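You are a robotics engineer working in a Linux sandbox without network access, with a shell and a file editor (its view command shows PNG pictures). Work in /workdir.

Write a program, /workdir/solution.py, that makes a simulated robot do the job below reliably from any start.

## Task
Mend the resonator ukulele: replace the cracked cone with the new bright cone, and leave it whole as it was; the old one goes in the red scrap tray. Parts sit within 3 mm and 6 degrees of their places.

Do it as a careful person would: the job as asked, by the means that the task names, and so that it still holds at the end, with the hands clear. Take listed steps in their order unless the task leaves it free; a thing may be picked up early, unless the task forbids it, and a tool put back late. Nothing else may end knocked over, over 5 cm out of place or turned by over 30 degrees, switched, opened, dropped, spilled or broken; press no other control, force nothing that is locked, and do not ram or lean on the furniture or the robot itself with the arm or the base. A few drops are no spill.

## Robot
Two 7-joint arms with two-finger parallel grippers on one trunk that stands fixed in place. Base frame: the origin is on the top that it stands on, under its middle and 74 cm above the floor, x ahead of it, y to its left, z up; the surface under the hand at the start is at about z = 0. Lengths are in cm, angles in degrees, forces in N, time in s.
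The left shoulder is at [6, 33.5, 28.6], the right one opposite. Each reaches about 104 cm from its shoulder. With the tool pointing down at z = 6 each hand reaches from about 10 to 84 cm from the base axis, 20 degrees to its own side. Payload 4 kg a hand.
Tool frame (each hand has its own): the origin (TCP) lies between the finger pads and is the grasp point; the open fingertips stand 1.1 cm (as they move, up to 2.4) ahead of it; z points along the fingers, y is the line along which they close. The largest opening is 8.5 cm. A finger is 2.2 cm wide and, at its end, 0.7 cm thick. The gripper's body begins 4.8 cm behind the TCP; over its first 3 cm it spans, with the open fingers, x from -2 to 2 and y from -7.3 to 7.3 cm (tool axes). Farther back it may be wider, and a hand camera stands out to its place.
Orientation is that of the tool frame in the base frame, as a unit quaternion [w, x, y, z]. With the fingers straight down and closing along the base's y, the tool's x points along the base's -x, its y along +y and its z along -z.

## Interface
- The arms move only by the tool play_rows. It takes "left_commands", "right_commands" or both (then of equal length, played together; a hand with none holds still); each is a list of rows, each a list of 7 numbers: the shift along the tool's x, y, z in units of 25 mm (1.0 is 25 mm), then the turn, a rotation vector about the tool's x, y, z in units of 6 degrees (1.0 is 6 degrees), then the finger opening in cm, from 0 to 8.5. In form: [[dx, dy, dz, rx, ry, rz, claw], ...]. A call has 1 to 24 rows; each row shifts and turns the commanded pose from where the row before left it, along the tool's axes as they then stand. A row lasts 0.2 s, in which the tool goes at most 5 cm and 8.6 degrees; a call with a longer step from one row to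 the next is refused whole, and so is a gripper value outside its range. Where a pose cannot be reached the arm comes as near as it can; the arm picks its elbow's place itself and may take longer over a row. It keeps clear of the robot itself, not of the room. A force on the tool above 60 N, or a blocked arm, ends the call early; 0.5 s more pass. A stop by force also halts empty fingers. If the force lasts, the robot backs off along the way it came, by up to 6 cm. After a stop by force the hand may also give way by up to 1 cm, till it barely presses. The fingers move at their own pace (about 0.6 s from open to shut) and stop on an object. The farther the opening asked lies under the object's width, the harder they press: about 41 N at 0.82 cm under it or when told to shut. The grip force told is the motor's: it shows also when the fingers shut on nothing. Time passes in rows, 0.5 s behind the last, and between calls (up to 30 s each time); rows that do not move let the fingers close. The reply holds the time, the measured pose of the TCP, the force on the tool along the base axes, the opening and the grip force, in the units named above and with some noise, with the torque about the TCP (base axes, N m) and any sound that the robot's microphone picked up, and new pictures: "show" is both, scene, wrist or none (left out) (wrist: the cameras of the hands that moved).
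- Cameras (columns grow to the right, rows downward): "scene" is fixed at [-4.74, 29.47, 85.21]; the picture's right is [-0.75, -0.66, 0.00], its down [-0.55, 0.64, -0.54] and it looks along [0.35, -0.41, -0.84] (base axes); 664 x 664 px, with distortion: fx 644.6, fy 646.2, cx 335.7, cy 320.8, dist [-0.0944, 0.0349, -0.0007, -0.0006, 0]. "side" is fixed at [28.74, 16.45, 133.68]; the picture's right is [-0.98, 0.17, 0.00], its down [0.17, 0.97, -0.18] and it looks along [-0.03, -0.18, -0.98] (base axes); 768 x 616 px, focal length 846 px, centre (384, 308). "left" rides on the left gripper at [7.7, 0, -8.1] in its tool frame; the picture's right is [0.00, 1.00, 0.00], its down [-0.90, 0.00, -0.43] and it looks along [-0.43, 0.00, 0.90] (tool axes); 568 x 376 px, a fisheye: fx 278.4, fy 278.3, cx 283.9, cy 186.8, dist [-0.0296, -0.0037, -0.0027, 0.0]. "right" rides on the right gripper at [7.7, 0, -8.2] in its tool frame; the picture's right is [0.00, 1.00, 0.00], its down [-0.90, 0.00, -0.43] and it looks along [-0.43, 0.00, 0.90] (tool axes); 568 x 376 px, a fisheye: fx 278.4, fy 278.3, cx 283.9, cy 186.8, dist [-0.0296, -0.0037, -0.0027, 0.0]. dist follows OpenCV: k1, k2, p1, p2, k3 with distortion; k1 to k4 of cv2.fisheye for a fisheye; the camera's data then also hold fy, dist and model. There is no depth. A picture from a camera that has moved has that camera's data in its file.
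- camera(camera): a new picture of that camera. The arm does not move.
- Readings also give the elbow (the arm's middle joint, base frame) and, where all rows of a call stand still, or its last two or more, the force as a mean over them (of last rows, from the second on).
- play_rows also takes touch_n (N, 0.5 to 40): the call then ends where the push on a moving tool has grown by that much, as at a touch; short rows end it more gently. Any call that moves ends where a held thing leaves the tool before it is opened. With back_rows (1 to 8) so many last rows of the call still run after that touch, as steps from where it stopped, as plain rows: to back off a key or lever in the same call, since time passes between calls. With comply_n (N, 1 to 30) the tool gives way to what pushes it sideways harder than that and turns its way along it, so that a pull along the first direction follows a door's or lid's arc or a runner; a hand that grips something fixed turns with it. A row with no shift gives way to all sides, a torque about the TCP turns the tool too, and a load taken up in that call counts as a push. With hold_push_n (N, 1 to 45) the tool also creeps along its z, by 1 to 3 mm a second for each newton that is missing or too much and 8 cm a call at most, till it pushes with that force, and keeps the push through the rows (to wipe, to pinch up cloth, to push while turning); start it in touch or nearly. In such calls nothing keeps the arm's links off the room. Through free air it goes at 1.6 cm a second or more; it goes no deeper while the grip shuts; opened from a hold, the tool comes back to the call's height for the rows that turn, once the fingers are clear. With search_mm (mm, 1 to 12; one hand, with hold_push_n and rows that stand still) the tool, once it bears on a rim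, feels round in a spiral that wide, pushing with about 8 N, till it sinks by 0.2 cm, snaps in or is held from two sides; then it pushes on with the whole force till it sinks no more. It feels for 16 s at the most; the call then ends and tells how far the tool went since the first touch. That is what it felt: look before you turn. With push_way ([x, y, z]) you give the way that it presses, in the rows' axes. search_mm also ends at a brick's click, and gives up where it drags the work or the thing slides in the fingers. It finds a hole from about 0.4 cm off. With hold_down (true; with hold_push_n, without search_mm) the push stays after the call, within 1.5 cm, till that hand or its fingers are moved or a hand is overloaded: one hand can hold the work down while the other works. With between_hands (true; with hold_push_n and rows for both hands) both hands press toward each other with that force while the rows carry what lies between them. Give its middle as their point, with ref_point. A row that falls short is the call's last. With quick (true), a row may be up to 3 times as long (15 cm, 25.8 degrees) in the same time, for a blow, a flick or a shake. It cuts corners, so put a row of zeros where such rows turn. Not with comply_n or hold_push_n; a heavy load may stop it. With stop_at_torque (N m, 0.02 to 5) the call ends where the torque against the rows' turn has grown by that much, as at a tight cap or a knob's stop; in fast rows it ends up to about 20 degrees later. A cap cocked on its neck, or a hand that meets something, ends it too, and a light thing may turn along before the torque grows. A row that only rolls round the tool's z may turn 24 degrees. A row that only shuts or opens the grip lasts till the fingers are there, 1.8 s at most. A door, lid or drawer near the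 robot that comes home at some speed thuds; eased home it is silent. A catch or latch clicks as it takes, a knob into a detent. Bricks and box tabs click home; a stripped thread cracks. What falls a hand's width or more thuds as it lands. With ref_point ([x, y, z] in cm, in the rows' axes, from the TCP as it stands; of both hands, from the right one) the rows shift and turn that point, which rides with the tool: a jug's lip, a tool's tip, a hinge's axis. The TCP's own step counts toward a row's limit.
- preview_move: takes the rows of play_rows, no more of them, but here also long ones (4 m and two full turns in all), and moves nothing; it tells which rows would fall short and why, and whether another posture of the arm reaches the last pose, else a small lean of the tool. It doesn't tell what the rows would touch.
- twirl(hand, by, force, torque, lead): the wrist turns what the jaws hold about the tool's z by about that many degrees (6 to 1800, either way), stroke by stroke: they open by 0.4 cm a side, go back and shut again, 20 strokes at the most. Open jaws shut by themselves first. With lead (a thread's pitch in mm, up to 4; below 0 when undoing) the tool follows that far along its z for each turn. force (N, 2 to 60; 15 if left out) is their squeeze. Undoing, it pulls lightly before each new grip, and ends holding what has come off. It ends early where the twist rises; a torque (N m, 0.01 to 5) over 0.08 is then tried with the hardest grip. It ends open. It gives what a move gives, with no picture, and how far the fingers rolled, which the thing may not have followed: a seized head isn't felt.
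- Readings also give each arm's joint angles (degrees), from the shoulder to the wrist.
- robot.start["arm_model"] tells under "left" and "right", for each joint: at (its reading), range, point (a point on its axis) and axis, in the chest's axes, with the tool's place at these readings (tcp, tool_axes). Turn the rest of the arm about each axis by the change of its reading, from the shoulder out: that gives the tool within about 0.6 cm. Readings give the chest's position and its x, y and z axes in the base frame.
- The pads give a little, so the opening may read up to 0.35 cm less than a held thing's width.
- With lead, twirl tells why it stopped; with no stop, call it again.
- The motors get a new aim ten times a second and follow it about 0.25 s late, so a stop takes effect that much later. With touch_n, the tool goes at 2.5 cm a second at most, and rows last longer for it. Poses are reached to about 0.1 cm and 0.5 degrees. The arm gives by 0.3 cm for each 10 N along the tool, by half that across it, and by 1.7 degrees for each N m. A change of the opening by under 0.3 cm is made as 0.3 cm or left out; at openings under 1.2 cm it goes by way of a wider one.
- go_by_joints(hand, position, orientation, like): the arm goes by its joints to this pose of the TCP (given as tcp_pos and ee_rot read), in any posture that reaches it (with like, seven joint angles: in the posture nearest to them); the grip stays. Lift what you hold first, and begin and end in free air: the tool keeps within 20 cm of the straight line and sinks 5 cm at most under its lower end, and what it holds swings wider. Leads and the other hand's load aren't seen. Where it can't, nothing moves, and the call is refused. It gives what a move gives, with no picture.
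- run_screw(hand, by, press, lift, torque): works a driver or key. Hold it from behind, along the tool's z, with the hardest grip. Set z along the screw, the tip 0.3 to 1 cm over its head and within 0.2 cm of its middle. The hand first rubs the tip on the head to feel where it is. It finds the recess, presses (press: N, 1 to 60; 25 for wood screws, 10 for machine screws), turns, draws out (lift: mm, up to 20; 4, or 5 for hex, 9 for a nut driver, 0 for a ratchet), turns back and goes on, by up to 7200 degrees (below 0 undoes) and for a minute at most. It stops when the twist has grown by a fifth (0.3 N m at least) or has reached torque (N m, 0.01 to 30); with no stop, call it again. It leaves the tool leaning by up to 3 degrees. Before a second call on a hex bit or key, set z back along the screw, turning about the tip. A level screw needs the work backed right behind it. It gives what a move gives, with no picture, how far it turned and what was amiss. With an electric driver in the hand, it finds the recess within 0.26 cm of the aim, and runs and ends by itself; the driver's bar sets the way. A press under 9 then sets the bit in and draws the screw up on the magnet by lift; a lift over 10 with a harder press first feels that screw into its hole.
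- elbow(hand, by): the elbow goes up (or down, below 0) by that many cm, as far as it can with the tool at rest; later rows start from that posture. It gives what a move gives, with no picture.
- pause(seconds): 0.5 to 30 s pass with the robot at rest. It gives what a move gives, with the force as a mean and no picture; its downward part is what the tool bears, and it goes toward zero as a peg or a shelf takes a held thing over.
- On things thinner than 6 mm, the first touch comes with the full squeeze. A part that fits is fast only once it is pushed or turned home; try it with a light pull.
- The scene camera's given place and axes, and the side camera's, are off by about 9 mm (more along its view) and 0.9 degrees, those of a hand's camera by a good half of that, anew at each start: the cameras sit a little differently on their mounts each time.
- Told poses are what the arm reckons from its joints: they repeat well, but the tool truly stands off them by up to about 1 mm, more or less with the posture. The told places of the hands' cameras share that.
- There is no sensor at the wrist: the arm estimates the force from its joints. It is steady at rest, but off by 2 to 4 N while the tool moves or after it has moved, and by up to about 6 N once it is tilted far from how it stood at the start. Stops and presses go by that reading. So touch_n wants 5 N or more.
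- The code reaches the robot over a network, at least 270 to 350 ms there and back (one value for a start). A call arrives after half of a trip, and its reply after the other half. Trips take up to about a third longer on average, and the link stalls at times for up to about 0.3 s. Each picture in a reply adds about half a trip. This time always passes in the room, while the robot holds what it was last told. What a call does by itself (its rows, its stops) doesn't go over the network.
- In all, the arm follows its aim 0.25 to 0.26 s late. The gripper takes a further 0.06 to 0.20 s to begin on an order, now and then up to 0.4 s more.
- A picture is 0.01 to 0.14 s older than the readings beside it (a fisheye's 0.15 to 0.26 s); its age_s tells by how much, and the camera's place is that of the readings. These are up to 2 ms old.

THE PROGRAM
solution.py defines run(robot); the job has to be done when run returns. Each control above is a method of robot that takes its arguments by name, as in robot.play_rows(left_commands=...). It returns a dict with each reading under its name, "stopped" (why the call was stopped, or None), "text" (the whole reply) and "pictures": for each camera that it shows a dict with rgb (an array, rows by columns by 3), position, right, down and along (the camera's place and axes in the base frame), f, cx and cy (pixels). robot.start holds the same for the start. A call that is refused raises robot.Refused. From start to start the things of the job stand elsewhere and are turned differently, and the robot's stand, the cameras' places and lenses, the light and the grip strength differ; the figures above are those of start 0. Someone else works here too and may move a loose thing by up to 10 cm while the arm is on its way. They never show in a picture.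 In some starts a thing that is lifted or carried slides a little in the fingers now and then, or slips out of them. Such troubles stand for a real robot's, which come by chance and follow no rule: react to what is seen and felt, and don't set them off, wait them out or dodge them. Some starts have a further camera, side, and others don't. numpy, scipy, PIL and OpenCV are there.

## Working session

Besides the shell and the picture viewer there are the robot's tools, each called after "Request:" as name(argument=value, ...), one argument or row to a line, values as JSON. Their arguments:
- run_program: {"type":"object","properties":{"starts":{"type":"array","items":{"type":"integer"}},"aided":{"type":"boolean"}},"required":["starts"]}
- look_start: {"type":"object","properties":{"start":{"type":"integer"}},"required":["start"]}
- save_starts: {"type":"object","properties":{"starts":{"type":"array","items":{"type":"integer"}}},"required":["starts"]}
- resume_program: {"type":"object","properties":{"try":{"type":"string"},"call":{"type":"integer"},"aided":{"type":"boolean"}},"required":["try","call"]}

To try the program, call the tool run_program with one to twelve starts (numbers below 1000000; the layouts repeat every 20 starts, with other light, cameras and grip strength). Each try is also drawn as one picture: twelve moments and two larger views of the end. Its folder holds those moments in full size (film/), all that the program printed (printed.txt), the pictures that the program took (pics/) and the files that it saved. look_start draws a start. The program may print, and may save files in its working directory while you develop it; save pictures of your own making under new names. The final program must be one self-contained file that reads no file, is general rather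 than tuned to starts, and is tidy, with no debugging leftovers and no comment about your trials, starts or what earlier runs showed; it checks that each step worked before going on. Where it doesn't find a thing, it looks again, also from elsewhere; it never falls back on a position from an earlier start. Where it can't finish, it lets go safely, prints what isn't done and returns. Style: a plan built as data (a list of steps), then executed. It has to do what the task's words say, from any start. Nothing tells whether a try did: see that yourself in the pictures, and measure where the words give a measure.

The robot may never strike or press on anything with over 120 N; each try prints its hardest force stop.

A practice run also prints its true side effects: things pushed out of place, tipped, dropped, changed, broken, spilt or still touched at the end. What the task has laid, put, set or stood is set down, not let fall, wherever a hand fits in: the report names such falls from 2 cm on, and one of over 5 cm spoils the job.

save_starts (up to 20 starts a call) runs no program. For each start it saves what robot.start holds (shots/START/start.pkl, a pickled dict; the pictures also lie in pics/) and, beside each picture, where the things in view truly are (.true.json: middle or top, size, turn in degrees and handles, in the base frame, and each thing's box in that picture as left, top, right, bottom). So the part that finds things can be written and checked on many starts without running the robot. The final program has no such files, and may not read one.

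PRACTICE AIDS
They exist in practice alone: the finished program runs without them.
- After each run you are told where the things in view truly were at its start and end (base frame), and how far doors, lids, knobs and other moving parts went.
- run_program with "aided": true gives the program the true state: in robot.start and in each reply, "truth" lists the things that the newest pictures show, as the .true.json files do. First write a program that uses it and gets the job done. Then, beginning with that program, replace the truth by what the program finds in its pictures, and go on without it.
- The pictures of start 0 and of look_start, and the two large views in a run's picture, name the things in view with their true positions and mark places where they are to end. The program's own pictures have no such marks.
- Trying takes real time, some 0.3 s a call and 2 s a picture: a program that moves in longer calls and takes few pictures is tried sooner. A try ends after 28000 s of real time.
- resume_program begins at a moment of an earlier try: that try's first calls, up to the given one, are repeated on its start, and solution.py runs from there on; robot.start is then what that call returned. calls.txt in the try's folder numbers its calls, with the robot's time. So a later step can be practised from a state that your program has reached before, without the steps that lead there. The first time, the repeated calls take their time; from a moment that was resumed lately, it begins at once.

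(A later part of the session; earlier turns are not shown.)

```bash
cd /workdir; cat dev/p5_job.py
```

```text
# -------------------------------------------------------------------------------------- job

# High places from which the hands overlook the top; each arm comes and goes by its first one.
LOOKOUTS = {"left": [hand_down([34, 18, 33]), hand_down([46, 36, 33], 35), hand_down([24, -5, 33])],
            "right": [hand_down([27, -5, 33]), hand_down([42, -14, 33]), hand_down([30, 12, 33])]}
# Views of the seated cover plate for the left camera, as x, y, z and yaw; the right one's are mirrored.
CALIBRATION = [(0, 0, 14.6, 0), (-2, -7, 9.6, 0), (-5, 4, 11.6, 45), (0, -1, 9.1, 90)]
HOVER = 8.0
TOUCH = 6.0
# An upturned biscuit rests at the first tilt. From the second, standing on its rim, it tips onto its peg.
RESTING_TILT, TIPPING_TILT = 24.0, 116.0
# The hold across its rim from far over on its high side, from where the wrist can swing it that far.
TIPPING_HOLD = (hand_down([0, 0, 1.4], 180) * Pose([0, 0, 0], turn("y", 81)) * Pose([0.4, 0, -1.4])).inverse()
# Shut fingertips on the edge of the ukulele's top, with the hand leaning outward.
STEADYING = (hand_down([10.0, 0, BODY_TOP + 0.1], 180) * Pose([0, 0, 0], turn("y", -20))).backed(2.4)

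Transfer = namedtuple("Transfer", "cost arm hold goal")


def holds(part):
    """The ways to hold a part from above, each as a cost and the part's pose in the tool frame."""
    ways = []
    for yaw, lean in product(range(0, 360, part.period or 15), (0, -15, 15, -30, 30)):
        tips = hand_down([0, 0, part.grip - 2.4 + 1.1 * abs(np.sin(np.radians(lean)))], yaw)
        ways.append((abs(lean) / 6, Pose(tips.p, tips.R @ turn("y", lean)).backed(2.4).inverse()))
    return ways


def tipped(place, heading, tilt):
    """The upturned biscuit at this tilt, with its rim on the top."""
    pose = Pose([*place[:2], 0], turn("z", heading) @ turn("y", tilt))
    return pose.at_height(-pose([(UPTURNED.radius, 0, 1.0), (UPTURNED.radius, 0, 1.8)])[:, 2].min())


class Job:
    """The steps of the repair. Only one arm at a time is out over the top."""

    def __init__(self, robot):
        self.bench = Bench()
        self.places = self.bench.places
        self.arms = [Arm(robot, hand, self.bench) for hand in HANDS]
        self.arm = None

    # ------------------------------------------------------------------------ getting about

    def go(self, arm, tool):
        if arm is not self.arm:
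            self.withdraw()
            arm.swing(arm.chain.solve(LOOKOUTS[arm.hand][0]))
            self.arm = arm
        if not arm.aim.near(tool, 0.05):
            arm.move(*self.bench.way(arm, tool), tool)

    def withdraw(self):
        if self.arm:
            self.go(self.arm, LOOKOUTS[self.arm.hand][0])
            self.arm.swing(REST_JOINTS)
            self.arm = None

    def strains(self, arm, tools, part=None):
        """How awkward each tool pose is: crowded, leaning, far round on the wrist or barely in reach."""
        p, R = np.array([tool.p for tool in tools]), np.array([tool.R for tool in tools])
        points = p[:, None] + hand_points(part.opening if part else arm.opening) @ R.transpose(0, 2, 1)
        wrist = p - WRIST * R[:, :, 2]
        roll = arm.chain.side * (hand_yaw(R) - arm.chain.bearing(wrist)) % 360
        lean = np.degrees(np.arccos(np.clip(-R[:, 2, 2], -1, 1)))
        outward = flat_length(p - arm.chain.shoulder) - flat_length(wrist - arm.chain.shoulder)
        return (self.bench.crowding(points, part) + lean / 10 + np.maximum(np.abs(outward) - 8, 0) / 3
                + np.abs(roll - 50) / 90 + 0.2 * np.maximum(20 - roll, 0)
                + np.maximum(3 - arm.chain.spare_reach(wrist), 0) + 3.0 * (arm is not self.arm))

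    def over(self, thing, arms):
        """The arm and the pose from which it best looks down on a thing."""
        point = self.places[thing].p + (WELL_FLOOR * UP if thing is UKULELE else 0)
        tools = [hand_down(point + (dx, dy, 14.0), yaw) for yaw in range(0, 360, 15)
                 for dx, dy in ((0, 0), (-5, 0), (5, 0), (0, -5), (0, 5))]
        options = [(cost + flat_length(tool.p - point) / 3, arm, tool)
                   for arm in arms for cost, tool in zip(self.strains(arm, tools), tools)]
        for _, arm, tool in sorted(options, key=lambda option: option[0])[:60]:
            if arm.chain.solve(tool) is not None:
                return arm, tool
        raise Trouble(f"no hand gets over the {thing.name}")

    # ------------------------------------------------------------------------------ looking

    def look_twice(self, arm, tool):
        """Views from beside the pose and from the pose itself, which together tell heights well."""
        sides = [tool.shifted(by * tool.R[:, 1]) for by in (-5.0, 5.0)]
        sides = [sides[k] for k in np.argsort(self.strains(arm, sides)) if arm.chain.solve(sides[k]) is not None]
        views = []
        for pose in sides[:1] + [tool]:
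            self.go(arm, pose)
            views.append(arm.look())
        return views

    def spot(self, thing, views, within=15.0):
        """Note the thing's place if the views show it."""
        guess = self.places[thing]
        pose = find(views, thing, guess, within)
        if pose is not None:
            self.places[thing] = pose
            return True
        if thing in OTHER_SIDE and len(views) > 1:
            pose = find(views, OTHER_SIDE[thing], guess, within)
            if pose is not None:
                del self.places[thing]
                self.places[OTHER_SIDE[thing]] = pose
                raise Trouble("the biscuit has turned over")
        return False

    def search(self, thing):
        """Look for a thing that is not where it was, from round that place and from the lookouts."""
        last, arms = self.places[thing], sorted(self.arms, key=lambda arm: arm is not self.arm)
        arm, tool = self.over(thing, arms)
        posts = [(arm, tool.backed(6.0))] + [(arm, tool) for arm in arms for tool in LOOKOUTS[arm.hand]]
        for arm, tool in posts:
            self.go(arm, tool)
            arm.jaws(8.5)
            if self.spot(thing, self.look_twice(arm, tool), 25.0 + flat_length(tool.p - last.p)):
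                if self.spot(thing, self.look_twice(*self.over(thing, self.arms))):
                    return
                self.places[thing] = last
        raise Trouble(f"the {thing.name} is nowhere to be seen")

    def inspect(self, thing, arm):
        """Measure a thing from above; returns the views."""
        for _ in range(2):
            views = self.look_twice(*self.over(thing, [arm]))
            if self.spot(thing, views):
                return views
            self.search(thing)
        raise Trouble(f"the {thing.name} is not seen clearly")

    def check_grip(self):
        """See how the held part sits in the fingers now; of the biscuit they hide too much for that."""
        arm, part = self.arm, self.arm.holding
        if part in OTHER_SIDE:
            return
        views = [arm.look()]
        for pitch, slide in product((0, -10, 10), (0.0, 0.7, 1.4)):
            guess = arm.tool * Pose([0, 0, 0], turn("y", pitch)) * arm.hold
            pose = fit(views, part, guess.shifted(-slide * UP), 12.0)
            if shares(views, part, pose)[0] > 0.65:
                arm.hold = arm.tool.inverse() * pose
                return

    # ----------------------------------------------------------------------------- handling

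    def choose(self, part, goals, ways=None):
        """The arm, the hold and the goal that make the easiest transfer; goals come with their costs."""
        options, pose, ways = [], self.places[part], ways or holds(part)
        for arm in self.arms:
            costs = self.strains(arm, [pose * hold.inverse() for _, hold in ways], part) + [cost for cost, _ in ways]
            for k in np.argsort(costs)[:8]:
                hold, grasp = ways[k][1], pose * ways[k][1].inverse()
                if all(arm.chain.solve(tool) is not None for tool in (grasp, grasp.backed(HOVER))):
                    ends = self.strains(arm, [goal * hold.inverse() for _, goal in goals], part)
                    options += [Transfer(costs[k] + end + cost, arm, hold, goal) for end, (cost, goal) in zip(ends, goals)]
        for option in sorted(options, key=lambda option: option.cost)[:150]:
            release = option.goal * option.hold.inverse()
            if all(option.arm.chain.solve(tool) is not None for tool in (release, release.backed(HOVER))):
                return option
        raise Trouble(f"no hand can take the {part.name} where it has to go")

    def take(self, part, goals, ways=None):
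        """Close in on the part, looking again on the way, and lift it; returns the goal chosen for it."""
        for _ in range(5):
            _, arm, hold, goal = self.choose(part, goals(), ways)
            planned = self.places[part]
            self.go(arm, (planned * hold.inverse()).backed(HOVER))
            arm.jaws(part.opening)
            views = self.look_twice(arm, arm.aim)
            if not self.spot(part, views):
                self.search(part)
            elif self.places[part].near(planned, 2.0):
                if self.close_in(part, hold, views):
                    self.lift()
                    return goal
                arm.jaws(part.opening)
                arm.move(arm.aim.backed(HOVER), step=1.5)
        raise Trouble(f"the {part.name} could not be gripped")

    def close_in(self, part, hold, views):
        """Lower the jaws round the part and grip it, unless a last look shows that it has moved."""
        arm, seen = self.arm, self.places[part]
        if arm.move((seen * hold.inverse()).backed(2.5), step=1.5, touch=12.0):
            return False
        views = views + [arm.look()]
        if not self.spot(part, views[-1:]) or flat_length(self.places[part].p - seen.p) > 0.4:
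            return False
        pose = self.places[part] = find(views, part, seen) or seen
        arm.move((pose * hold.inverse()).backed(2.0))
        arm.move(pose * hold.inverse(), step=0.5, touch=8.0)
        return arm.grip(part, pose)

    def lift(self):
        """Ease the gripped part free; one that lies under the neck is drawn out sideways first."""
        arm, part, ukulele = self.arm, self.arm.holding, self.places[UKULELE]
        local = ukulele.inverse() * self.places[part]
        under = local(part_points(part))
        if ((off_neck(under) < 0.5) & (off_body(under) > 0) & (under[:, 2] < 2.0)).any():
            away = unit(from_neck(local.p)) * (part.radius + 2.0 - off_neck(local.p))
            arm.move(arm.aim.shifted(0.3 * UP), arm.aim.shifted(0.3 * UP + ukulele.R @ away), step=0.8)
        arm.move(arm.aim.shifted(1.2 * UP), step=0.4)
        if part is COVER and self.bench.latched:
            arm.move(arm.aim.shifted(-1.2 * UP), step=0.4)
            self.pull_free()
        self.check_grip()

    def pull_free(self):
        """Pull the gripped plate out of its catch while the other hand holds the ukulele down by its edge."""
        arm, helper = self.arm, next(other for other in self.arms if other is not self.arm)
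        yaws = helper.chain.side * np.array([45, 70, 110, 135])
        tools = [self.places[UKULELE].spun(yaw) * STEADYING for yaw in yaws]
        tools = [tools[k] for k in np.argsort(self.strains(helper, tools))
                 if all(helper.chain.solve(tools[k].backed(by)) is not None for by in (0, HOVER))]
        try:
            if tools:
                helper.jaws(0.0)
                helper.swing(helper.chain.solve(tools[0].backed(HOVER)))
                helper.move(tools[0].shifted(1.5 * UP), step=1.5)
                helper.move(tools[0].shifted(-0.5 * UP), step=0.2, touch=TOUCH)
                helper.push(30.0, hold_down=True)
                if not arm.move(arm.aim.shifted(2.0 * UP), step=0.2, touch=35.0):
                    return
            self.release()
            raise Trouble("the cover plate does not come loose")
        finally:
            if helper.aim.p[2] < 12.0:
                helper.ease_off()
                helper.move(helper.aim.backed(HOVER), step=1.5)
            helper.swing(REST_JOINTS)
            helper.jaws(8.5)

    def line_up(self, pose):
        """Bring the held part to the pose from above, minding how it sits in the fingers."""
        arm = self.arm
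        for _ in range(3):
            self.check_grip()
            tool = pose * arm.hold.inverse()
            if arm.aim.near(tool, 0.4):
                break
            arm.move(tool.at_height(max(tool.p[2], arm.aim.p[2])))
            if arm.move(tool, step=0.5, touch=8.0):
                arm.move(arm.aim.shifted(UP))
        arm.move(tool, step=0.5, touch=8.0)

    def put(self, goal, sink=0.0):
        """Carry the held part over the goal, lower it till it rests there, and let go."""
        arm, part = self.arm, self.arm.holding

        def height():
            return (arm.tool * arm.hold).p[2] - goal.p[2]

        arm.move(*self.bench.way(arm, goal * arm.hold.inverse()), step=2.0)
        for _ in range(3):
            self.line_up(goal.shifted((sink + 1.0) * UP))
            touched = arm.move(goal.shifted(-0.8 * UP) * arm.hold.inverse(), step=0.2, touch=TOUCH)
            if sink and height() > 0.25:
                arm.push(8.0, search_mm=4.0)
            if touched and height() < (0.4 if sink and part is not BISCUIT else 0.9):
                return self.release()
            arm.move(arm.aim.shifted(UP), step=0.5)
        raise Trouble(f"the {part.name} does not go down into its place")

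    def release(self):
        arm, part = self.arm, self.arm.holding
        arm.holding, self.places[part] = None, arm.tool * arm.hold
        arm.move(arm.aim.shifted(0.1 * UP))
        arm.jaws(part.opening)
        arm.move(arm.aim.backed(HOVER), step=1.5)

    def free_hand(self):
        """Set down what is still held, close by if there is room, and back off."""
        arm = self.arm
        if arm and arm.holding:
            part, goals = arm.holding, self.parking(arm.holding)
            tools = [goal * arm.hold.inverse() for _, goal in goals]
            order = np.argsort(self.strains(arm, tools, part) + [cost for cost, _ in goals])
            try:
                self.put(next(goals[k][1] for k in order if arm.chain.solve(tools[k]) is not None))
            except (Trouble, StopIteration):
                if arm.holding:
                    arm.move(arm.aim.at_height(2.0), step=0.3, touch=TOUCH)
                    self.release()
        if arm and arm.aim.p[2] < 16.0:
            arm.move(arm.aim.at_height(16.0), step=1.5)

    def turn_over(self):
        """Stand the upturned biscuit on its rim so that it tips upright; first move it, if it lies badly."""
        def goals(tilt):
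            spots = self.bench.spots(UPTURNED, [arm.chain for arm in self.arms], 9.0)
            return [(cost, tipped(place, heading, tilt)) for cost, place in spots for heading in range(0, 360, 30)]

        def strains(poses):
            return np.min([self.strains(arm, [pose * TIPPING_HOLD.inverse() for pose in poses], UPTURNED)
                           for arm in self.arms], axis=0)

        resting = goals(RESTING_TILT)
        costs = strains([pose for _, pose in resting])
        if strains([self.places[UPTURNED]]) > costs.min() + 3.5:
            self.put(self.take(UPTURNED, lambda: [(cost + 3 * more, pose) for (cost, pose), more in zip(resting, costs)]))
        goal = self.take(UPTURNED, lambda: goals(TIPPING_TILT), [(0.0, TIPPING_HOLD)])
        self.put(goal)
        del self.places[UPTURNED]
        self.places[BISCUIT] = level(*goal(3.0 * UP)[:2], 0.0, goal.heading + 90)

    # -------------------------------------------------------------------------------- goals

    def spins(self, part, pose):
        """The pose at every yaw, costing more the farther the part has to be turned."""
        return [(abs(spin) / 90, level(*pose, self.places[part].yaw + spin)) for spin in range(-180, 180, 15)]

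    def parking(self, part):
        spots = self.bench.spots(part, [arm.chain for arm in self.arms])
        return [(cost + more, goal) for cost, place in spots for more, goal in self.spins(part, place)[::2]]

    def seat_of(self, part):
        ukulele = self.places[UKULELE]
        middle = self.places[BRIGHT].p if part is BISCUIT else ukulele.p
        return level(*middle[:2], SEATS[part].height, ukulele.yaw)

    def seats(self, part):
        seat = self.seat_of(part)
        return [(0.0, seat), (20.0, seat.spun(180))] if part.period else self.spins(part, seat.p)

    def seated(self, part, views):
        if not self.spot(part, views):
            return False
        off = self.seat_of(part).inverse() * self.places[part]
        turned = abs(wrap(off.yaw, part.period)) if part.period else 0.0
        return max(flat_length(off.p), abs(off.p[2]), part.radius * np.radians(off.tilt)) < 0.28 and turned < 4.0

    # -------------------------------------------------------------------------------- steps

    def clear_view(self):
        for arm in self.arms:
            x, y, z = arm.aim.p
            arm.move(Pose([x, np.clip(y, -30, 30), z], arm.aim.R))
        self.arms[0].swing(REST_JOINTS)

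    def adjust_cameras(self):
        for arm in self.arms[::-1]:
            for tool in LOOKOUTS[arm.hand]:
                self.go(arm, tool)
                cover = find([arm.look()], COVER, self.places.get(COVER, level(*tool.p[:2], 0.0)), 60.0)
                if cover is not None:
                    break
            else:
                raise Trouble("the cover plate is nowhere to be seen")
            cover, views = level(*cover.p[:2], SEATS[COVER].height, cover.yaw), []
            for x, y, z, yaw in CALIBRATION:
                self.go(arm, hand_down(cover.p + (x, y * arm.chain.side, z), yaw * arm.chain.side))
                views.append(arm.look())
            self.places[COVER] = calibrate(views, cover)

    def survey(self):
        arm, cover, views = self.arms[0], self.places[COVER], []
        for tool in LOOKOUTS[arm.hand]:
            self.go(arm, tool)
            views.append(arm.look())
        found = [find(views, WHOLE_UKULELE, cover.at_height(0.0).spun(angle)) for angle in (0, 180)]
        found = [pose for pose in found if pose is not None]
        if not found:
            raise Trouble("the ukulele's neck is not seen")
        ukulele = self.places[UKULELE] = max(found, key=lambda pose: shares(views, WHOLE_UKULELE, pose).mean())
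        for part in (COVER, BISCUIT, CRACKED):
            self.places[part] = ukulele.at_height(SEATS[part].height)
        for view in views:
            view.ukulele = ukulele
        for thing in (TRAY, BRIGHT):
            self.places[thing] = ukulele
            if not any(self.spot(thing, views[:k + 1], 60.0) for k in range(len(views))[::-1]):
                self.search(thing)
        self.bench.chart(views)

    def set_aside(self, part):
        self.put(self.take(part, lambda: self.parking(part)))
        if not self.spot(part, [self.arm.look()]) or self.bench.off_things(self.places[part].p, part) < part.radius:
            raise Trouble(f"the {part.name} does not lie where it was put")

    def scrap(self, part):
        def goals():
            return self.spins(part, self.places[TRAY].p + TRAY_FLOOR * UP)

        self.inspect(TRAY, self.choose(part, goals()).arm)
        self.put(self.take(part, goals))
        views = self.inspect(TRAY, self.arm)
        off = self.spot(part, views) and self.places[TRAY].inverse() * self.places[part]
        if not off or np.abs(off.p - TRAY_FLOOR * UP).max() > 1.3 or off.tilt > 5:
            raise Trouble(f"the {part.name} does not lie flat in the tray")

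    def seat(self, part):
        if flat_length(self.places[part].p - self.places[UKULELE].p) < UKULELE.radius + part.radius:
            self.set_aside(part)
        base = SEATS[part].base
        views = self.inspect(UKULELE, self.choose(part, self.seats(part)).arm)
        if base and not self.seated(base, views):
            raise Unseated(base)
        self.put(self.take(part, lambda: self.seats(part)), SEATS[part].sink)
        if not self.seated(part, self.look_twice(self.arm, self.arm.aim)):
            raise Trouble(f"the {part.name} does not sit in its place")

    def press_home(self, part):
        """Push on the middle of the strap with shut fingers until the plate snaps in."""
        arm, pose = self.arm, self.places[part]
        tools = [pose * hand_down([0, 0, part.height + fingertip(0.0)], yaw) for yaw in (0, 180)]
        tool = tools[np.argmin(self.strains(arm, tools, part))]
        self.go(arm, tool.backed(4.0))
        arm.jaws(0.0)
        arm.move(tool.backed(0.8), step=1.0)
        for force in (22.0, 30.0):
            if not self.bench.latched:
                arm.move(tool.backed(-0.5), step=0.2, touch=TOUCH)
                arm.push(force)
                arm.ease_off()
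        arm.move(tool.backed(HOVER), step=1.5)
        arm.jaws(part.opening)
        if not self.seated(part, self.look_twice(arm, arm.aim)) or not self.bench.latched:
            raise Unseated(part)

    def recover(self):
        self.free_hand()
        if UPTURNED in self.places:
            self.turn_over()


# ------------------------------------------------------------------------------------- plan

Step = namedtuple("Step", "words action things")

PLAN = [
    Step("clear the view", Job.clear_view, ()),
    Step("adjust the hand cameras on the cover plate", Job.adjust_cameras, ()),
    Step("find the things and the free room", Job.survey, ()),
    Step("lift off the cover plate", Job.set_aside, (COVER,)),
    Step("lift off the biscuit", Job.set_aside, (BISCUIT,)),
    Step("lay the cracked cone in the red tray", Job.scrap, (CRACKED,)),
    Step("set the bright cone in the well", Job.seat, (BRIGHT,)),
    Step("set the biscuit on the cone", Job.seat, (BISCUIT,)),
    Step("put the cover plate back", Job.seat, (COVER,)),
    Step("press the cover plate home", Job.press_home, (COVER,)),
    Step("take the hands away", Job.withdraw, ()),
]
RECOVER = Step("recover from the setback", Job.recover, ())
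MOST_SETBACKS = 20


def run(robot):
    job, todo, setbacks = Job(robot), list(PLAN), 0
    while todo and setbacks < MOST_SETBACKS:
        step = todo[0]
        try:
            step.action(job, *step.things)
            print("done:", todo.pop(0).words)
        except Trouble as trouble:
            setbacks += 1
            print(f"setback ({step.words}): {trouble}")
            if isinstance(trouble, Unseated):
                todo.insert(0, next(s for s in PLAN if s.action is Job.seat and s.things == (trouble.part,)))
            if step is not RECOVER:
                todo.insert(0, RECOVER)
    if todo:
        try:
            job.free_hand()
            job.withdraw()
        except Trouble as trouble:
            print("the hands could not be cleared:", trouble)
        print("not done:", "; ".join(step.words for step in todo))
```

```bash
cd /workdir; cat dev/p1_head.py dev/p2_things.py
```

```text
"""Replace the cracked cone of a resonator ukulele with the bright one.

The cover plate and the bridge biscuit are lifted off and set aside, the cracked cone goes into
the red tray, and the bright cone, the biscuit and the plate are stacked back into the well.
Lengths are in cm and angles in degrees, in the robot's base frame unless said otherwise.
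"""
from collections import namedtuple
from dataclasses import dataclass, replace
from functools import cached_property
from itertools import product

import cv2
import numpy as np
from scipy import ndimage
from scipy.spatial.transform import Rotation

UP = np.array([0.0, 0.0, 1.0])
HANDS = ("left", "right")


class Trouble(Exception):
    """A step did not work out; the message tells why."""


class Unseated(Trouble):
    """A part that an earlier step put in is not in its seat."""

    def __init__(self, part):
        super().__init__(f"the {part.name} does not sit in its place")
        self.part = part


# ------------------------------------------------------------------------------------ poses

def turn(axis, degrees):
    return Rotation.from_euler(axis, degrees, degrees=True).as_matrix()


def unit(v):
    return v / (np.linalg.norm(v, axis=-1, keepdims=True) + 1e-12)


def flat_length(v):
    return np.hypot(v[..., 0], v[..., 1])


def ramp(value, low, high):
    return np.clip((value - low) / (high - low), 0.0, 1.0)


def wrap(degrees, period=360.0):
    return (degrees + period / 2) % period - period / 2


def tilt_onto(axis):
    """The smallest rotation that takes the vertical to this axis."""
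    about = np.cross(UP, axis)
    return Rotation.from_rotvec(unit(about) * np.arctan2(np.linalg.norm(about), axis[2])).as_matrix()


class Pose:
    """A position and a rotation matrix."""

    def __init__(self, p, R=np.eye(3)):
        self.p, self.R = np.array(p, float), np.array(R, float)

    def __mul__(self, other):
        return Pose(self(other.p), self.R @ other.R)

    def __call__(self, points):
        return np.asarray(points) @ self.R.T + self.p

    def inverse(self):
        return Pose(-self.p @ self.R, self.R.T)

    def shifted(self, by):
        return Pose(self.p + by, self.R)

    def at_height(self, z):
        return Pose([*self.p[:2], z], self.R)

    def nudged(self, x):
        """Shifted by x[:3] and turned by the rotation vector x[3:6], both along its own axes."""
        return self * Pose(x[:3], Rotation.from_rotvec(x[3:6]).as_matrix())

    def spun(self, degrees):
        return Pose(self.p, self.R @ turn("z", degrees))

    def backed(self, distance):
        return Pose(self.p - distance * self.R[:, 2], self.R)

    def toward(self, other, share):
        rest = Rotation.from_matrix(self.R.T @ other.R).as_rotvec()
        return Pose(self.p + share * (other.p - self.p), self.R @ Rotation.from_rotvec(share * rest).as_matrix())

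    def gap(self, other):
        """Distance and angle to another pose."""
        angle = Rotation.from_matrix(self.R.T @ other.R).magnitude()
        return np.linalg.norm(self.p - other.p), np.degrees(angle)

    def near(self, other, distance):
        """Whether another pose lies within the distance, where ten degrees count as 1 cm."""
        return np.dot(self.gap(other), (1.0, 0.1)) < distance

    @property
    def tilt(self):
        return np.degrees(np.arccos(np.clip(self.R[2, 2], -1, 1)))

    @property
    def heading(self):
        """The direction toward which it tilts."""
        return np.degrees(np.arctan2(self.R[1, 2], self.R[0, 2]))

    @property
    def yaw(self):
        level = tilt_onto(self.R[:, 2]).T @ self.R
        return np.degrees(np.arctan2(level[1, 0], level[0, 0]))


def level(x, y, z, yaw=0.0):
    return Pose([x, y, z], turn("z", yaw))


def hand_down(p, yaw=0.0):
    """The tool pointing down; at yaw 0 the jaws close along y and the camera stands toward -x."""
    return Pose(p, turn("z", yaw) @ turn("y", 180))


def hand_yaw(R):
    return np.degrees(np.arctan2(-R[..., 0, 1], R[..., 1, 1]))


# ----------------------------------------------------------------------------------- things
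# Each thing has its origin under its middle, at its foot. The ukulele's lies under the well, with
# y along the neck; the strap of the cover and the saddle of the biscuit run along x.

BODY_TOP = 5.9
WELL_FLOOR = 3.4
WELL_RADIUS = 7.72
TRAY_FLOOR = 0.4

# Colours against the cover's metal: ln(R/G), ln(G/B), leeway of these, least and most brightness.
COLOURS = {
    "metal": (-0.02, -0.04, 0.15, 0.26, 9.0),
    "tarnish": (0.21, 0.24, 0.15, 0.10, 0.60),
    "red": (0.86, 0.05, 0.24, 0.15, 9.0),
    "wood": (0.42, 0.15, 0.23, 0.15, 9.0),
    "black": (0.02, -0.02, 0.14, 0.0, 0.34),
    "grey": (0.02, -0.02, 0.14, 0.0, 0.50),
    "yellow": (0.18, 0.34, 0.17, 0.30, 9.0),
}


def circle(radius, z=0.0, count=24, arc=(0, 360)):
    angles = np.radians(np.linspace(*arc, count, endpoint=False) + (arc[1] - arc[0]) / count / 2)
    return np.c_[radius * np.cos(angles), radius * np.sin(angles), np.full(count, z)]


def oblong(half_x, half_y, z=0.0):
    return np.array([(half_x, half_y, z), (-half_x, half_y, z), (-half_x, -half_y, z), (half_x, -half_y, z)])


def wall(points, normals, foot, top, tone):
    """The upper and lower edges of an upright wall.

    A row holds a point, the normals of the two faces that meet there, and whether the inner side
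    looks brighter (1), darker (-1) or either (0). An edge shows where just one face is in sight.
    """
    ones = np.ones((len(points), 1))
    return np.vstack([np.c_[points[:, :2], z * ones, normals, face * UP * ones, tone * ones]
                      for z, face in ((top, 1), (foot, -1))])


def drum(radius, foot, top, tone=0, count=72):
    return wall(circle(radius, 0, count), circle(1, 0, count), foot, top, tone)


def side(a, b, foot, top, tone=0, count=8):
    """A straight wall from a to b, with the thing to its left."""
    points = np.linspace(a, b, 2 * count + 1)[1::2]
    return wall(points, np.tile(unit(np.array([b[1] - a[1], a[0] - b[0], 0.0])), (count, 1)), foot, top, tone)


def block(half_x, half_y, foot, top, tone=0, counts=(10, 10)):
    corners = oblong(half_x, half_y)
    return np.vstack([side(corners[k - 1], corners[k], foot, top, tone, counts[k % 2]) for k in range(4)])


@dataclass(frozen=True, eq=False)
class Thing:
    name: str
    radius: float
    height: float
    patches: list                       # (colour, points, weight); a weight below 0 means any other colour
    outlines: list                      # groups of edges, each of which has to be seen
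    highest: float = 0                  # its foot lies no higher than this
    steepest: float = 0                 # and it tilts no more than this
    period: float = 0                   # it looks the same after this turn; 0 if it is round
    dots: np.ndarray = None
    width: float = 0                    # between the fingers
    opening: float = 0                  # of the jaws, before and after
    grip: float = 0                     # height of the TCP over its foot


def cone(name, colour, tone):
    return Thing(
        name, 7.55, 3.1,
        [(colour, np.vstack([circle(7.0, 0.3), circle(4.5, 1.3, 12)]), 1.0), (colour, circle(8.1), -1.0),
         (colour, np.vstack([circle(1.6, 3.0, 8), circle(2.3, 2.1, 8)]), 0.4)],
        [drum(7.56, 0.0, 0.03, tone, 90), np.vstack([drum(1.9, 3.03, 3.03, 0, 20), drum(1.28, 2.95, 2.95, 0, 14)])],
        highest=8, steepest=45, width=3.81, opening=6.0, grip=4.45)


CRACKED = cone("cracked cone", "tarnish", 0)
BRIGHT = cone("bright cone", "metal", 1)
HOLES = [(4.0, 0), (4.7, -5), (4.7, 5), (5.4, -9), (5.4, 0), (5.4, 9), (6.1, -4), (6.1, 4), (6.8, 0)]
COVER = Thing(
    "cover plate", 8.6, 3.9,
    [("metal", np.vstack([circle(8.0, 0.8), circle(3.4, 1.7, 8)]), 1.0), ("metal", circle(9.2, 0.6), -0.8),
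     ("metal", np.linspace((-2.4, 0, 3.9), (2.4, 0, 3.9), 7), 0.2)],
    [drum(8.6, 0.67, 0.7, 1),
     np.vstack([drum(2.86, 1.82, 1.82, -1, 32),
                side((-2.5, -0.9), (2.5, -0.9), 3.6, 3.8, 0, 14), side((2.5, 0.9), (-2.5, 0.9), 3.6, 3.8, 0, 14)])],
    highest=9, steepest=45, period=180,
    dots=np.array([turn("z", 22.5 + 45 * k + a) @ (r, 0, 2.485 - 0.223 * r) for k in range(8) for r, a in HOLES]),
    width=1.8, opening=4.0, grip=4.5)
BISCUIT = Thing(
    "biscuit", 2.2, 2.2,
    [("grey", np.vstack([circle(1.6, 1.2, 6, (30, 150)), circle(1.6, 1.2, 6, (210, 330))]), 1.0),
     ("black", circle(3.0, 0.8, 16), -0.5), ("yellow", np.linspace((-1.6, 0, 2.0), (1.6, 0, 2.0), 7), 0.8)],
    [drum(2.19, 0.41, 1.18, -1, 48), np.vstack([block(1.9, 0.205, foot, 2.1, 1, (3, 12)) for foot in (1.35, 2.1)])],
    highest=8, steepest=35, period=180, width=0.41, opening=3.0, grip=3.8)
# The biscuit lying on its saddle, described with its peg upward.
UPTURNED = Thing(
    "upturned biscuit", 2.2, 2.2,
    [("black", np.vstack([circle(1.7, 1.8, 16), circle(0.6, 2.2, 4)]), 1.0), ("black", circle(3.0, 1.4, 16), -1.0),
     ("black", circle(0.1, 2.2, 3), 0.3)],
    [drum(2.19, 1.02, 1.79, -1, 48), drum(1.15, 2.15, 2.15, 0, 16)],
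    highest=7, steepest=50, width=4.4, opening=6.4, grip=2.9)
OTHER_SIDE = {BISCUIT: UPTURNED, UPTURNED: BISCUIT}
TRAY = Thing(
    "red tray", 9.25, 2.0,
    [("red", block(8.4, 8.4, 1.2, 1.2, counts=(4, 4))[:, :3], 1.0),
     ("red", block(10.4, 10.4, 1.2, 1.2, counts=(4, 4))[:, :3], -1.0)],
    [block(9.28, 9.28, 0.25, 1.85, counts=(20, 20))], period=90)
UKULELE = Thing(
    "ukulele", 10.3, 6.7,
    [("wood", circle(9.5, 6, 20, (115, 425)), 1.0), ("wood", circle(7.0, 6), -0.7),
     ("wood", np.vstack([oblong(5.5, 1.8, 6), oblong(3.0, 3.6, 6)]) + (0, 12.8, 0), 0.5)],
    [drum(WELL_RADIUS, 5.82, 5.82, -1, 90),
     np.vstack([side((2.34, 10.5), (1.78, 38), 6.4, 6.4, 0, 20), side((-1.78, 38), (-2.34, 10.5), 6.4, 6.4, 0, 20)]
               + [side(*[(3.64 * k + 0.46 * way, 11.4), (4.15 * k + 0.46 * way, 14.6)][::way], 5.95, 5.95, -1, 6)
                  for k in (-1, 1) for way in (-1, 1)])],
    period=360)
# With its cover on, the well's rim is hidden.
WHOLE_UKULELE = replace(UKULELE, outlines=[drum(8.6, 6.07, 6.1, 1), UKULELE.outlines[1]])

# The height of a part's foot when it sits in the ukulele, how far it sinks into that seat, and
# the part that has to be in before it.
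Seat = namedtuple("Seat", "height sink base")
SEATS = {CRACKED: Seat(WELL_FLOOR, 2.6, None), BRIGHT: Seat(WELL_FLOOR, 2.6, None),
         BISCUIT: Seat(6.1, 0.4, BRIGHT), COVER: Seat(5.4, 0.6, BISCUIT)}


def off_body(local):
    """Distance outside the body's outline, for points in the ukulele's frame."""
    return np.minimum(flat_length(local) - UKULELE.radius, flat_length(local - (0, 12, 0)) - 7.0)


def from_neck(local):
    """The way from the neck's middle line to each point."""
    return (local - np.clip(local, (0, 15, 0), (0, 46, 0))) * (1, 1, 0)


def off_neck(local):
    return flat_length(from_neck(local)) - 2.8


def off_wood(local):
    """Distance outside the ukulele's top, which has the well as a hole."""
    return np.maximum(np.minimum(off_body(local), off_neck(local)), WELL_RADIUS - flat_length(local))
```

```bash
cd /workdir; cat dev/p2_arm.py dev/p4_bench.py
```

```text
# ------------------------------------------------------------------------------------- arms

# Corners of the open gripper and its camera, in the tool frame.
HAND_OUTLINE = np.array([[0, 0, 2.4], [0, 7.3, -5], [0, -7.3, -5], [0, 5, 1], [0, -5, 1], [10, 0, -8]], float)
WRIST = 31.0                            # how far it lies behind the TCP
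# Upper arm leaning back and hand high: the whole top is then free for the other arm.
REST_JOINTS = np.array([0.0, -18.0, -15.0, 68.0, 0.0, 115.0, 150.0])


class Chain:
    """Kinematics of one arm, from the model that the robot tells."""

    def __init__(self, start, hand):
        model = start["arm_model"][hand]
        chest = Pose(start["chest position"], np.array(start["chest axes"]).T)
        self.at, self.range = np.array(model["at"]), np.array(model["range"])
        self.points, self.axes = chest(model["point"]), unit(np.array(model["axis"]) @ chest.R.T)
        self.tool = chest * Pose(model["tcp"], Rotation.from_quat(np.roll(start[hand + "_ee_rot"], -1)).as_matrix())
        self.shoulder = self.points[1]
        self.side = np.sign(self.shoulder[1])

    def forward(self, joints):
        """For rows of joint angles: tool positions, tool rotations, joint points and joint axes."""
        joints = np.atleast_2d(joints)
        R, t = np.tile(np.eye(3), (len(joints), 1, 1)), np.zeros((len(joints), 3))
        points, axes = [], []
        for point, axis, angle in zip(self.points, self.axes, np.radians(joints - self.at).T):
            points.append(R @ point + t)
            axes.append(R @ axis)
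            R = R @ Rotation.from_rotvec(np.outer(angle, axis)).as_matrix()
            t = points[-1] - R @ point
        return R @ self.tool.p + t, R @ self.tool.R, np.stack(points, 1), np.stack(axes, 1)

    def pose(self, joints):
        p, R, _, _ = self.forward(joints)
        return Pose(p[0], R[0])

    def bearing(self, p):
        return np.degrees(np.arctan2(p[..., 1] - self.shoulder[1], p[..., 0] - self.shoulder[0]))

    def spare_reach(self, p):
        """How far places of the wrist lie inside the ring that it reaches."""
        distance = flat_length(p - self.shoulder)
        return np.minimum(distance - 27.0, 72.0 - distance)

    def solve(self, tool, spare=6.0):
        """The elbow-up posture that reaches the pose with some degrees to spare, or None."""
        joints = np.array([self.bearing(tool.p - WRIST * tool.R[:, 2]) * self.axes[0, 2], 30, 0, 90, 0, 60, 0])
        joints[6] = self.axes[0, 2] * (hand_yaw(tool.R) - hand_yaw(self.pose(joints).R))
        for _ in range(40):
            p, R, points, axes = (a[0] for a in self.forward(joints))
            miss = np.r_[tool.p - p, 20 * Rotation.from_matrix(tool.R @ R.T).as_rotvec()]
            if np.linalg.norm(miss) < 0.02:
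                joints = wrap(joints)
                free = (joints > self.range[:, 0] + spare) & (joints < self.range[:, 1] - spare)
                return joints if free.all() and joints[3] > 20 else None
            J = np.vstack([np.cross(axes, p - points).T, 20 * axes.T]) * [1, 1, 0.2, 1, 1, 1, 1]
            step = np.degrees(J.T @ np.linalg.solve(J @ J.T + 4 * np.eye(6), miss)) * [1, 1, 0.2, 1, 1, 1, 1]
            joints = joints + step * min(1.0, 20 / np.abs(step).max())
        return None

    def outline(self, joints):
        """Elbow, wrist and the hand's corners for rows of joint angles."""
        p, R, points, _ = self.forward(joints)
        return np.concatenate([points[:, [3, 5]], p[:, None] + HAND_OUTLINE @ R.transpose(0, 2, 1)], 1)

    def route(self, start, goal):
        """Postures from start to goal that stay inboard, high and off the trunk.

        Nothing is known of the walls, so the arm goes no farther out, ahead or down than its own
        shoulder line or than the two ends of the way show to be free.
        """
        ends = self.outline([start, goal])
        out = np.maximum((ends[..., 1] * self.side).max(0), abs(self.shoulder[1]) + 1.0) + 0.3
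        out[2:] = max(out[2:].max(), abs(self.shoulder[1]) + 5.0)
        ahead, low = max(ends[..., 0].max() + 2.0, self.shoulder[0] + 42.0), min(ends[..., 2].min() - 0.5, 30.0)

        def cost(way):
            steps = np.vstack([np.linspace(a, b, 20) for a, b in zip(way, way[1:])])
            pts = self.outline(steps)
            near_post = np.minimum(14.0 - pts[..., 0], 24.0 - pts[..., 1] * self.side)
            excess = (pts[..., 1] * self.side - out, pts[..., 0] - ahead, low - pts[..., 2],
                      near_post - max(near_post[0].max(), near_post[-1].max(), 0.0))
            return sum(max(e.max(), 0.0) for e in excess), np.abs(np.diff(way, axis=0)).max(1).sum()

        if cost([start, goal])[0] == 0:
            return [start, goal]
        # With the upper arm upright the first and third joints can unwind against each other.
        upright = [np.array([q[0], 0, wrap(q[0] - 20), 75, 0, 105, q[6]]) for q in (start, goal)]
        best = min(np.linspace(start, goal, 4), np.array([start, *upright, goal]), key=cost)
        excess, length = cost(best)
        random = np.random.default_rng(0)
        for attempt in range(2000):
            way = best.copy()
            way[1:3] += random.normal(0, random.choice([3, 10, 30]), (2, 7)) * (random.random((2, 7)) < 0.4)
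            way[1:3] = np.clip(way[1:3], self.range[:, 0] + 5, self.range[:, 1] - 5)
            e, l = cost(way)
            if 200 * e + l < 200 * excess + length:
                best, excess, length = way, e, l
            if excess == 0 and attempt > 200:
                break
        if excess > 0.5:
            raise Trouble("no safe way for the arm")
        return list(best)


class Arm:
    """One arm: straight moves by rows, long moves by joints, the jaws and the camera."""

    def __init__(self, robot, hand, bench):
        self.robot, self.hand, self.bench, self.reply = robot, hand, bench, robot.start
        self.chain = Chain(robot.start, hand)
        self.aim = self.tool            # the pose that the robot was last told
        self.opening = min(self.width, 8.5)
        self.mount = np.zeros(6)        # how the camera truly sits against its told place
        self.white = None
        self.holding = None
        self.hold = None                # the held part's pose in the tool frame
        self.held_width = 0.0

    @property
    def tool(self):
        rotation = Rotation.from_quat(np.roll(self.reply[self.hand + "_ee_rot"], -1))
        return Pose(self.reply[self.hand + "_tcp_pos"], rotation.as_matrix())

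    @property
    def joints(self):
        return np.array(self.reply[self.hand + "_joint angles"], float)

    @property
    def width(self):
        return self.reply[self.hand + "_grip_width"]

    def call(self, control, **arguments):
        """Use one of the robot's controls; returns why it was stopped, if it was."""
        try:
            self.reply = getattr(self.robot, control)(**arguments)
        except self.robot.Refused as refusal:
            raise Trouble(f"{control} was refused: {refusal}") from refusal
        self.bench.hear(str(self.reply.get("heard")))
        stopped = self.reply["stopped"] or ""
        if stopped:
            self.aim = self.tool
        if self.holding and ("left the tool" in stopped or self.width < self.held_width - 0.25):
            part, self.holding, self.aim = self.holding, None, self.tool
            self.bench.fell(part, self.tool * self.hold)
            raise Trouble(f"the {part.name} slipped out of the fingers")
        return stopped

    def play(self, rows, **options):
        return self.call("play_rows", **{self.hand + "_commands": np.array(rows, float).tolist()}, **options)

    def move(self, *goals, step=3.0, touch=None):
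        """Go straight from goal to goal; True if a touch ended the move."""
        way = [self.aim]
        for goal in goals:
            start = way[-1]
            distance, angle = start.gap(goal)
            count = int(np.ceil(max(distance / step, angle / 7.0, 0.1)))
            way += [start.toward(goal, (k + 1) / count) for k in range(count)]
        steps = [a.inverse() * b for a, b in zip(way, way[1:])]
        rows = [[*s.p / 2.5, *Rotation.from_matrix(s.R).as_rotvec(degrees=True) / 6, self.opening] for s in steps]
        for first in range(0, len(rows), 24):
            self.aim = way[min(first + 24, len(rows))]
            stopped = self.play(rows[first:first + 24], **({"touch_n": touch} if touch else {}))
            distance, angle = self.tool.gap(self.aim)
            if touch and "force" in stopped:
                return True
            if stopped or distance > 0.8 or angle > 3:
                self.aim = self.tool
                raise Trouble(f"the {self.hand} hand did not get there: {stopped or 'it fell short'}")
        # The told pose is known only through the readings, which scatter a little round it.
        self.aim = self.aim.toward(self.tool, 0.5)
        return False

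    def swing(self, joints):
        """Go to a posture by the joints, in short hops so that the arm keeps to the planned way."""
        way = self.chain.route(self.joints, joints)
        for a, b in zip(way, way[1:]):
            hops = int(np.ceil(np.abs((b - a) * [1, 1, 1, 1, 1, 1, 0.5]).max() / 45))
            for like in np.linspace(a, b, hops + 1)[1:]:
                goal = self.chain.pose(like)
                stopped = self.call("go_by_joints", hand=self.hand, position=goal.p.tolist(), like=like.tolist(),
                                    orientation=np.roll(Rotation.from_matrix(goal.R).as_quat(), 1).tolist())
                self.aim = self.tool
                if stopped:
                    raise Trouble(f"the {self.hand} arm was stopped: {stopped}")

    def jaws(self, opening):
        if opening != self.opening:
            self.opening = opening
            self.play([[0, 0, 0, 0, 0, 0, opening]])

    def grip(self, part, pose):
        """Shut the jaws; True if they stop at the width of the part."""
        self.jaws(0.0)
        if max(part.width / 2, part.width - 0.45) < self.width < part.width + 0.25:
            self.holding, self.hold, self.held_width = part, self.tool.inverse() * pose, self.width
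        return self.holding is part

    def push(self, force, **options):
        """Push straight down with this force."""
        down = -UP @ self.tool.R
        self.play([[0, 0, 0, 0, 0, 0, self.opening]] * 8, hold_push_n=force, push_way=down.tolist(), **options)
        self.aim = self.tool

    def ease_off(self):
        """Rise clear after a push, under which the arm had given way."""
        self.play([[*(0.25 * UP @ self.tool.R), 0, 0, 0, self.opening]] * 4)
        self.aim = self.tool

    def look(self):
        return View(self.robot.camera(camera=self.hand)["pictures"][self.hand], self, self.bench.places.get(UKULELE))


# ------------------------------------------------------------------------------------ bench

TALL = 28.0                             # whatever is neither bare top nor part of the job counts as this high
CELLS = np.stack(np.meshgrid(np.arange(-10.0, 90.0), np.arange(-70.0, 80.0), 0.0, indexing="ij"), -1)[:, :, 0]


def hand_points(opening):
    """Points on the fingers, the gripper, its camera and the wrist, in the tool frame."""
    body = [(10.0, y, z) for y in (-2.5, 2.5) for z in (-6.5, -11.0)]
    return np.vstack([*finger_hulls(opening), body, circle(4.5, -13.0, 8), circle(5.5, -22.0, 8)])


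def part_points(part):
    """Points on the underside of a part."""
    return np.vstack([circle(part.radius, 0, 20), circle(0.6 * part.radius, 0, 10), circle(0.2 * part.radius, 0, 4)])


class Bench:
    """Where the things of the job are, and how much room there is round them."""

    def __init__(self):
        self.places = {}
        self.rooms = np.full(CELLS.shape[:2], 99.0)
        self.latched = True             # whether the cover plate is fast in the ukulele

    def hear(self, sounds):
        """The cover plate snaps when it goes home and pops when it comes loose."""
        self.latched = "snap" in sounds or self.latched and "pop" not in sounds

    def chart(self, views):
        """Map the bare top, each cell from the view that looks down on it most steeply."""
        pixels = [view.project(CELLS) for view in views]
        steep = np.array([unit(v.camera.p - CELLS)[..., 2] * v.shows(CELLS, p) for v, p in zip(views, pixels)])
        hues = np.choose(steep.argmax(0)[..., None], [v.read(v.hues, p) for v, p in zip(views, pixels)])
        seen, off = steep.max(0) > 0.5, self.off_things(CELLS)
        top = np.median(hues[seen & (off > 3) & (off < 8)], axis=0)
        low = seen & (np.linalg.norm(hues - top, axis=2) < 0.15) | (off < 3.0)
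        self.rooms = ndimage.distance_transform_edt(~ndimage.binary_opening(~low, np.ones((3, 3))))

    def fell(self, part, pose):
        """Until it is seen again, a dropped part is taken to lie level under where it was lost."""
        self.places[part] = level(*pose.p[:2], self.height(pose.p[None], 0.0, part)[0], pose.yaw)

    def room(self, points):
        """Distance to the nearest tall thing."""
        cells = np.moveaxis((points - CELLS[0, 0])[..., :2], -1, 0)
        return ndimage.map_coordinates(self.rooms, cells, order=1, mode="nearest")

    def solids(self, points, but):
        """For each thing, how far the points lie outside its outline, and its top."""
        for thing, pose in self.places.items():
            if thing is UKULELE:
                yield off_wood(pose.inverse()(points)), thing.height
            elif thing is TRAY:
                yield np.abs(pose.inverse()(points)[..., :2]).max(-1) - thing.radius, thing.height
            elif thing is not but:
                corners = pose(np.vstack([circle(thing.radius), circle(0.3 * thing.radius, thing.height)]))
                yield flat_length(points - pose.p) - thing.radius, corners[:, 2].max()

    def off_things(self, points, but=None):
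        in_well = flat_length(points - self.places[UKULELE].p) - UKULELE.radius
        return np.min([in_well] + [off for off, _ in self.solids(points, but)], axis=0)

    def height(self, points, margin, but=None):
        """Height of the things of the job within the margin of each point."""
        tops = [top * ramp(off, margin + 0.5, margin - 0.5) for off, top in self.solids(points, but)]
        return np.max(tops + [np.zeros(points.shape[:-1])], axis=0)

    def crowding(self, points, but=None):
        """How badly a set of points on the hand crowds the things round it."""
        tall = np.minimum(3.0 - self.room(points), TALL - points[..., 2])
        low = self.height(points, 0.7, but) + 0.2 - points[..., 2]
        return np.maximum(tall, 0).max(-1) ** 2 + np.maximum(low, 0).max(-1) + np.maximum(low, 0).mean(-1)

    def spots(self, part, chains, wanted=6.0):
        """Bare places for a part, each with a cost: near, roomy and well within reach is best."""
        cells = CELLS[::2, ::2].reshape(-1, 3)
        room, off = self.room(cells) - part.radius, self.off_things(cells, part) - part.radius
        reach = np.max([chain.spare_reach(cells) for chain in chains], axis=0)
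        way = flat_length(cells - self.places[part].p) + flat_length(cells - self.places[UKULELE].p)
        cramped = np.maximum(wanted - room, 0) + 0.7 * np.maximum(wanted - off, 0)
        costs = 0.1 * way + cramped + 0.5 * np.maximum(8 - reach, 0)
        free = np.nonzero((room > 1.5) & (off > 1.5) & (reach > 0))[0]
        return [(costs[k], cells[k]) for k in sorted(free, key=costs.__getitem__)[:40]]

    def way(self, arm, goal):
        """Tool poses toward the goal: round tall things, and just high enough over the others."""
        start, chain = arm.aim, arm.chain
        points, gap = hand_points(arm.opening), 3.0
        if arm.holding:
            points, gap = np.vstack([points, arm.hold(part_points(arm.holding))]), 2.0
        share = np.linspace(0, 1, int(4 + np.dot(start.gap(goal), (0.4, 0.1))))
        aside = np.stack(np.meshgrid(np.arange(-24, 25, 4), np.arange(-24, 25, 4), 0), -1).reshape(-1, 1, 3)
        places = start.p + np.outer(share, goal.p - start.p) + aside * np.sin(np.pi * share)[:, None]

        # The wrist rolls evenly, the way round which its range allows.
        joints, bearings = chain.solve(goal), chain.bearing(places)
        if joints is None:
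            raise Trouble(f"the {arm.hand} hand cannot reach {np.round(goal.p)}")
        roll, wanted = hand_yaw(goal.R) - hand_yaw(start.R), (joints[6] - arm.joints[6]) * chain.axes[0, 2]
        roll -= bearings[0, -1] - bearings[0, 0]
        roll += 360 * np.round((wanted - roll) / 360)
        yaws = hand_yaw(start.R) + bearings - bearings[:, :1] + roll * share
        first, last = (Pose(np.zeros(3), turn("z", -hand_yaw(end.R)) @ end.R) for end in (start, goal))
        turns = turn("z", yaws.reshape(-1, 1)).reshape(*yaws.shape, 3, 3) @ [first.toward(last, s).R for s in share]

        swept = places[:, :, None] + points @ turns.transpose(0, 1, 3, 2)
        lifts = np.maximum((self.height(swept, gap, arm.holding) + gap - swept[..., 2]).max(-1), 0)
        lifts = np.maximum(ndimage.maximum_filter1d(places[..., 2] + lifts, 3), places[..., 2]) - places[..., 2]
        tight = np.maximum(np.minimum(3.5 - self.room(swept), TALL - swept[..., 2] - lifts[..., None]), 0).max(-1)
        short = np.maximum(2.0 - chain.spare_reach(places - WRIST * turns[..., 2]), 0)
        length = np.linalg.norm(np.diff(places, axis=1), axis=2).sum(1)
        best = np.argmin(length + lifts.mean(1) + 30 * (tight ** 2 + short ** 2).mean(1))
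        return [Pose(p + lift * UP, R) for p, lift, R in zip(places[best], lifts[best], turns[best])]
```

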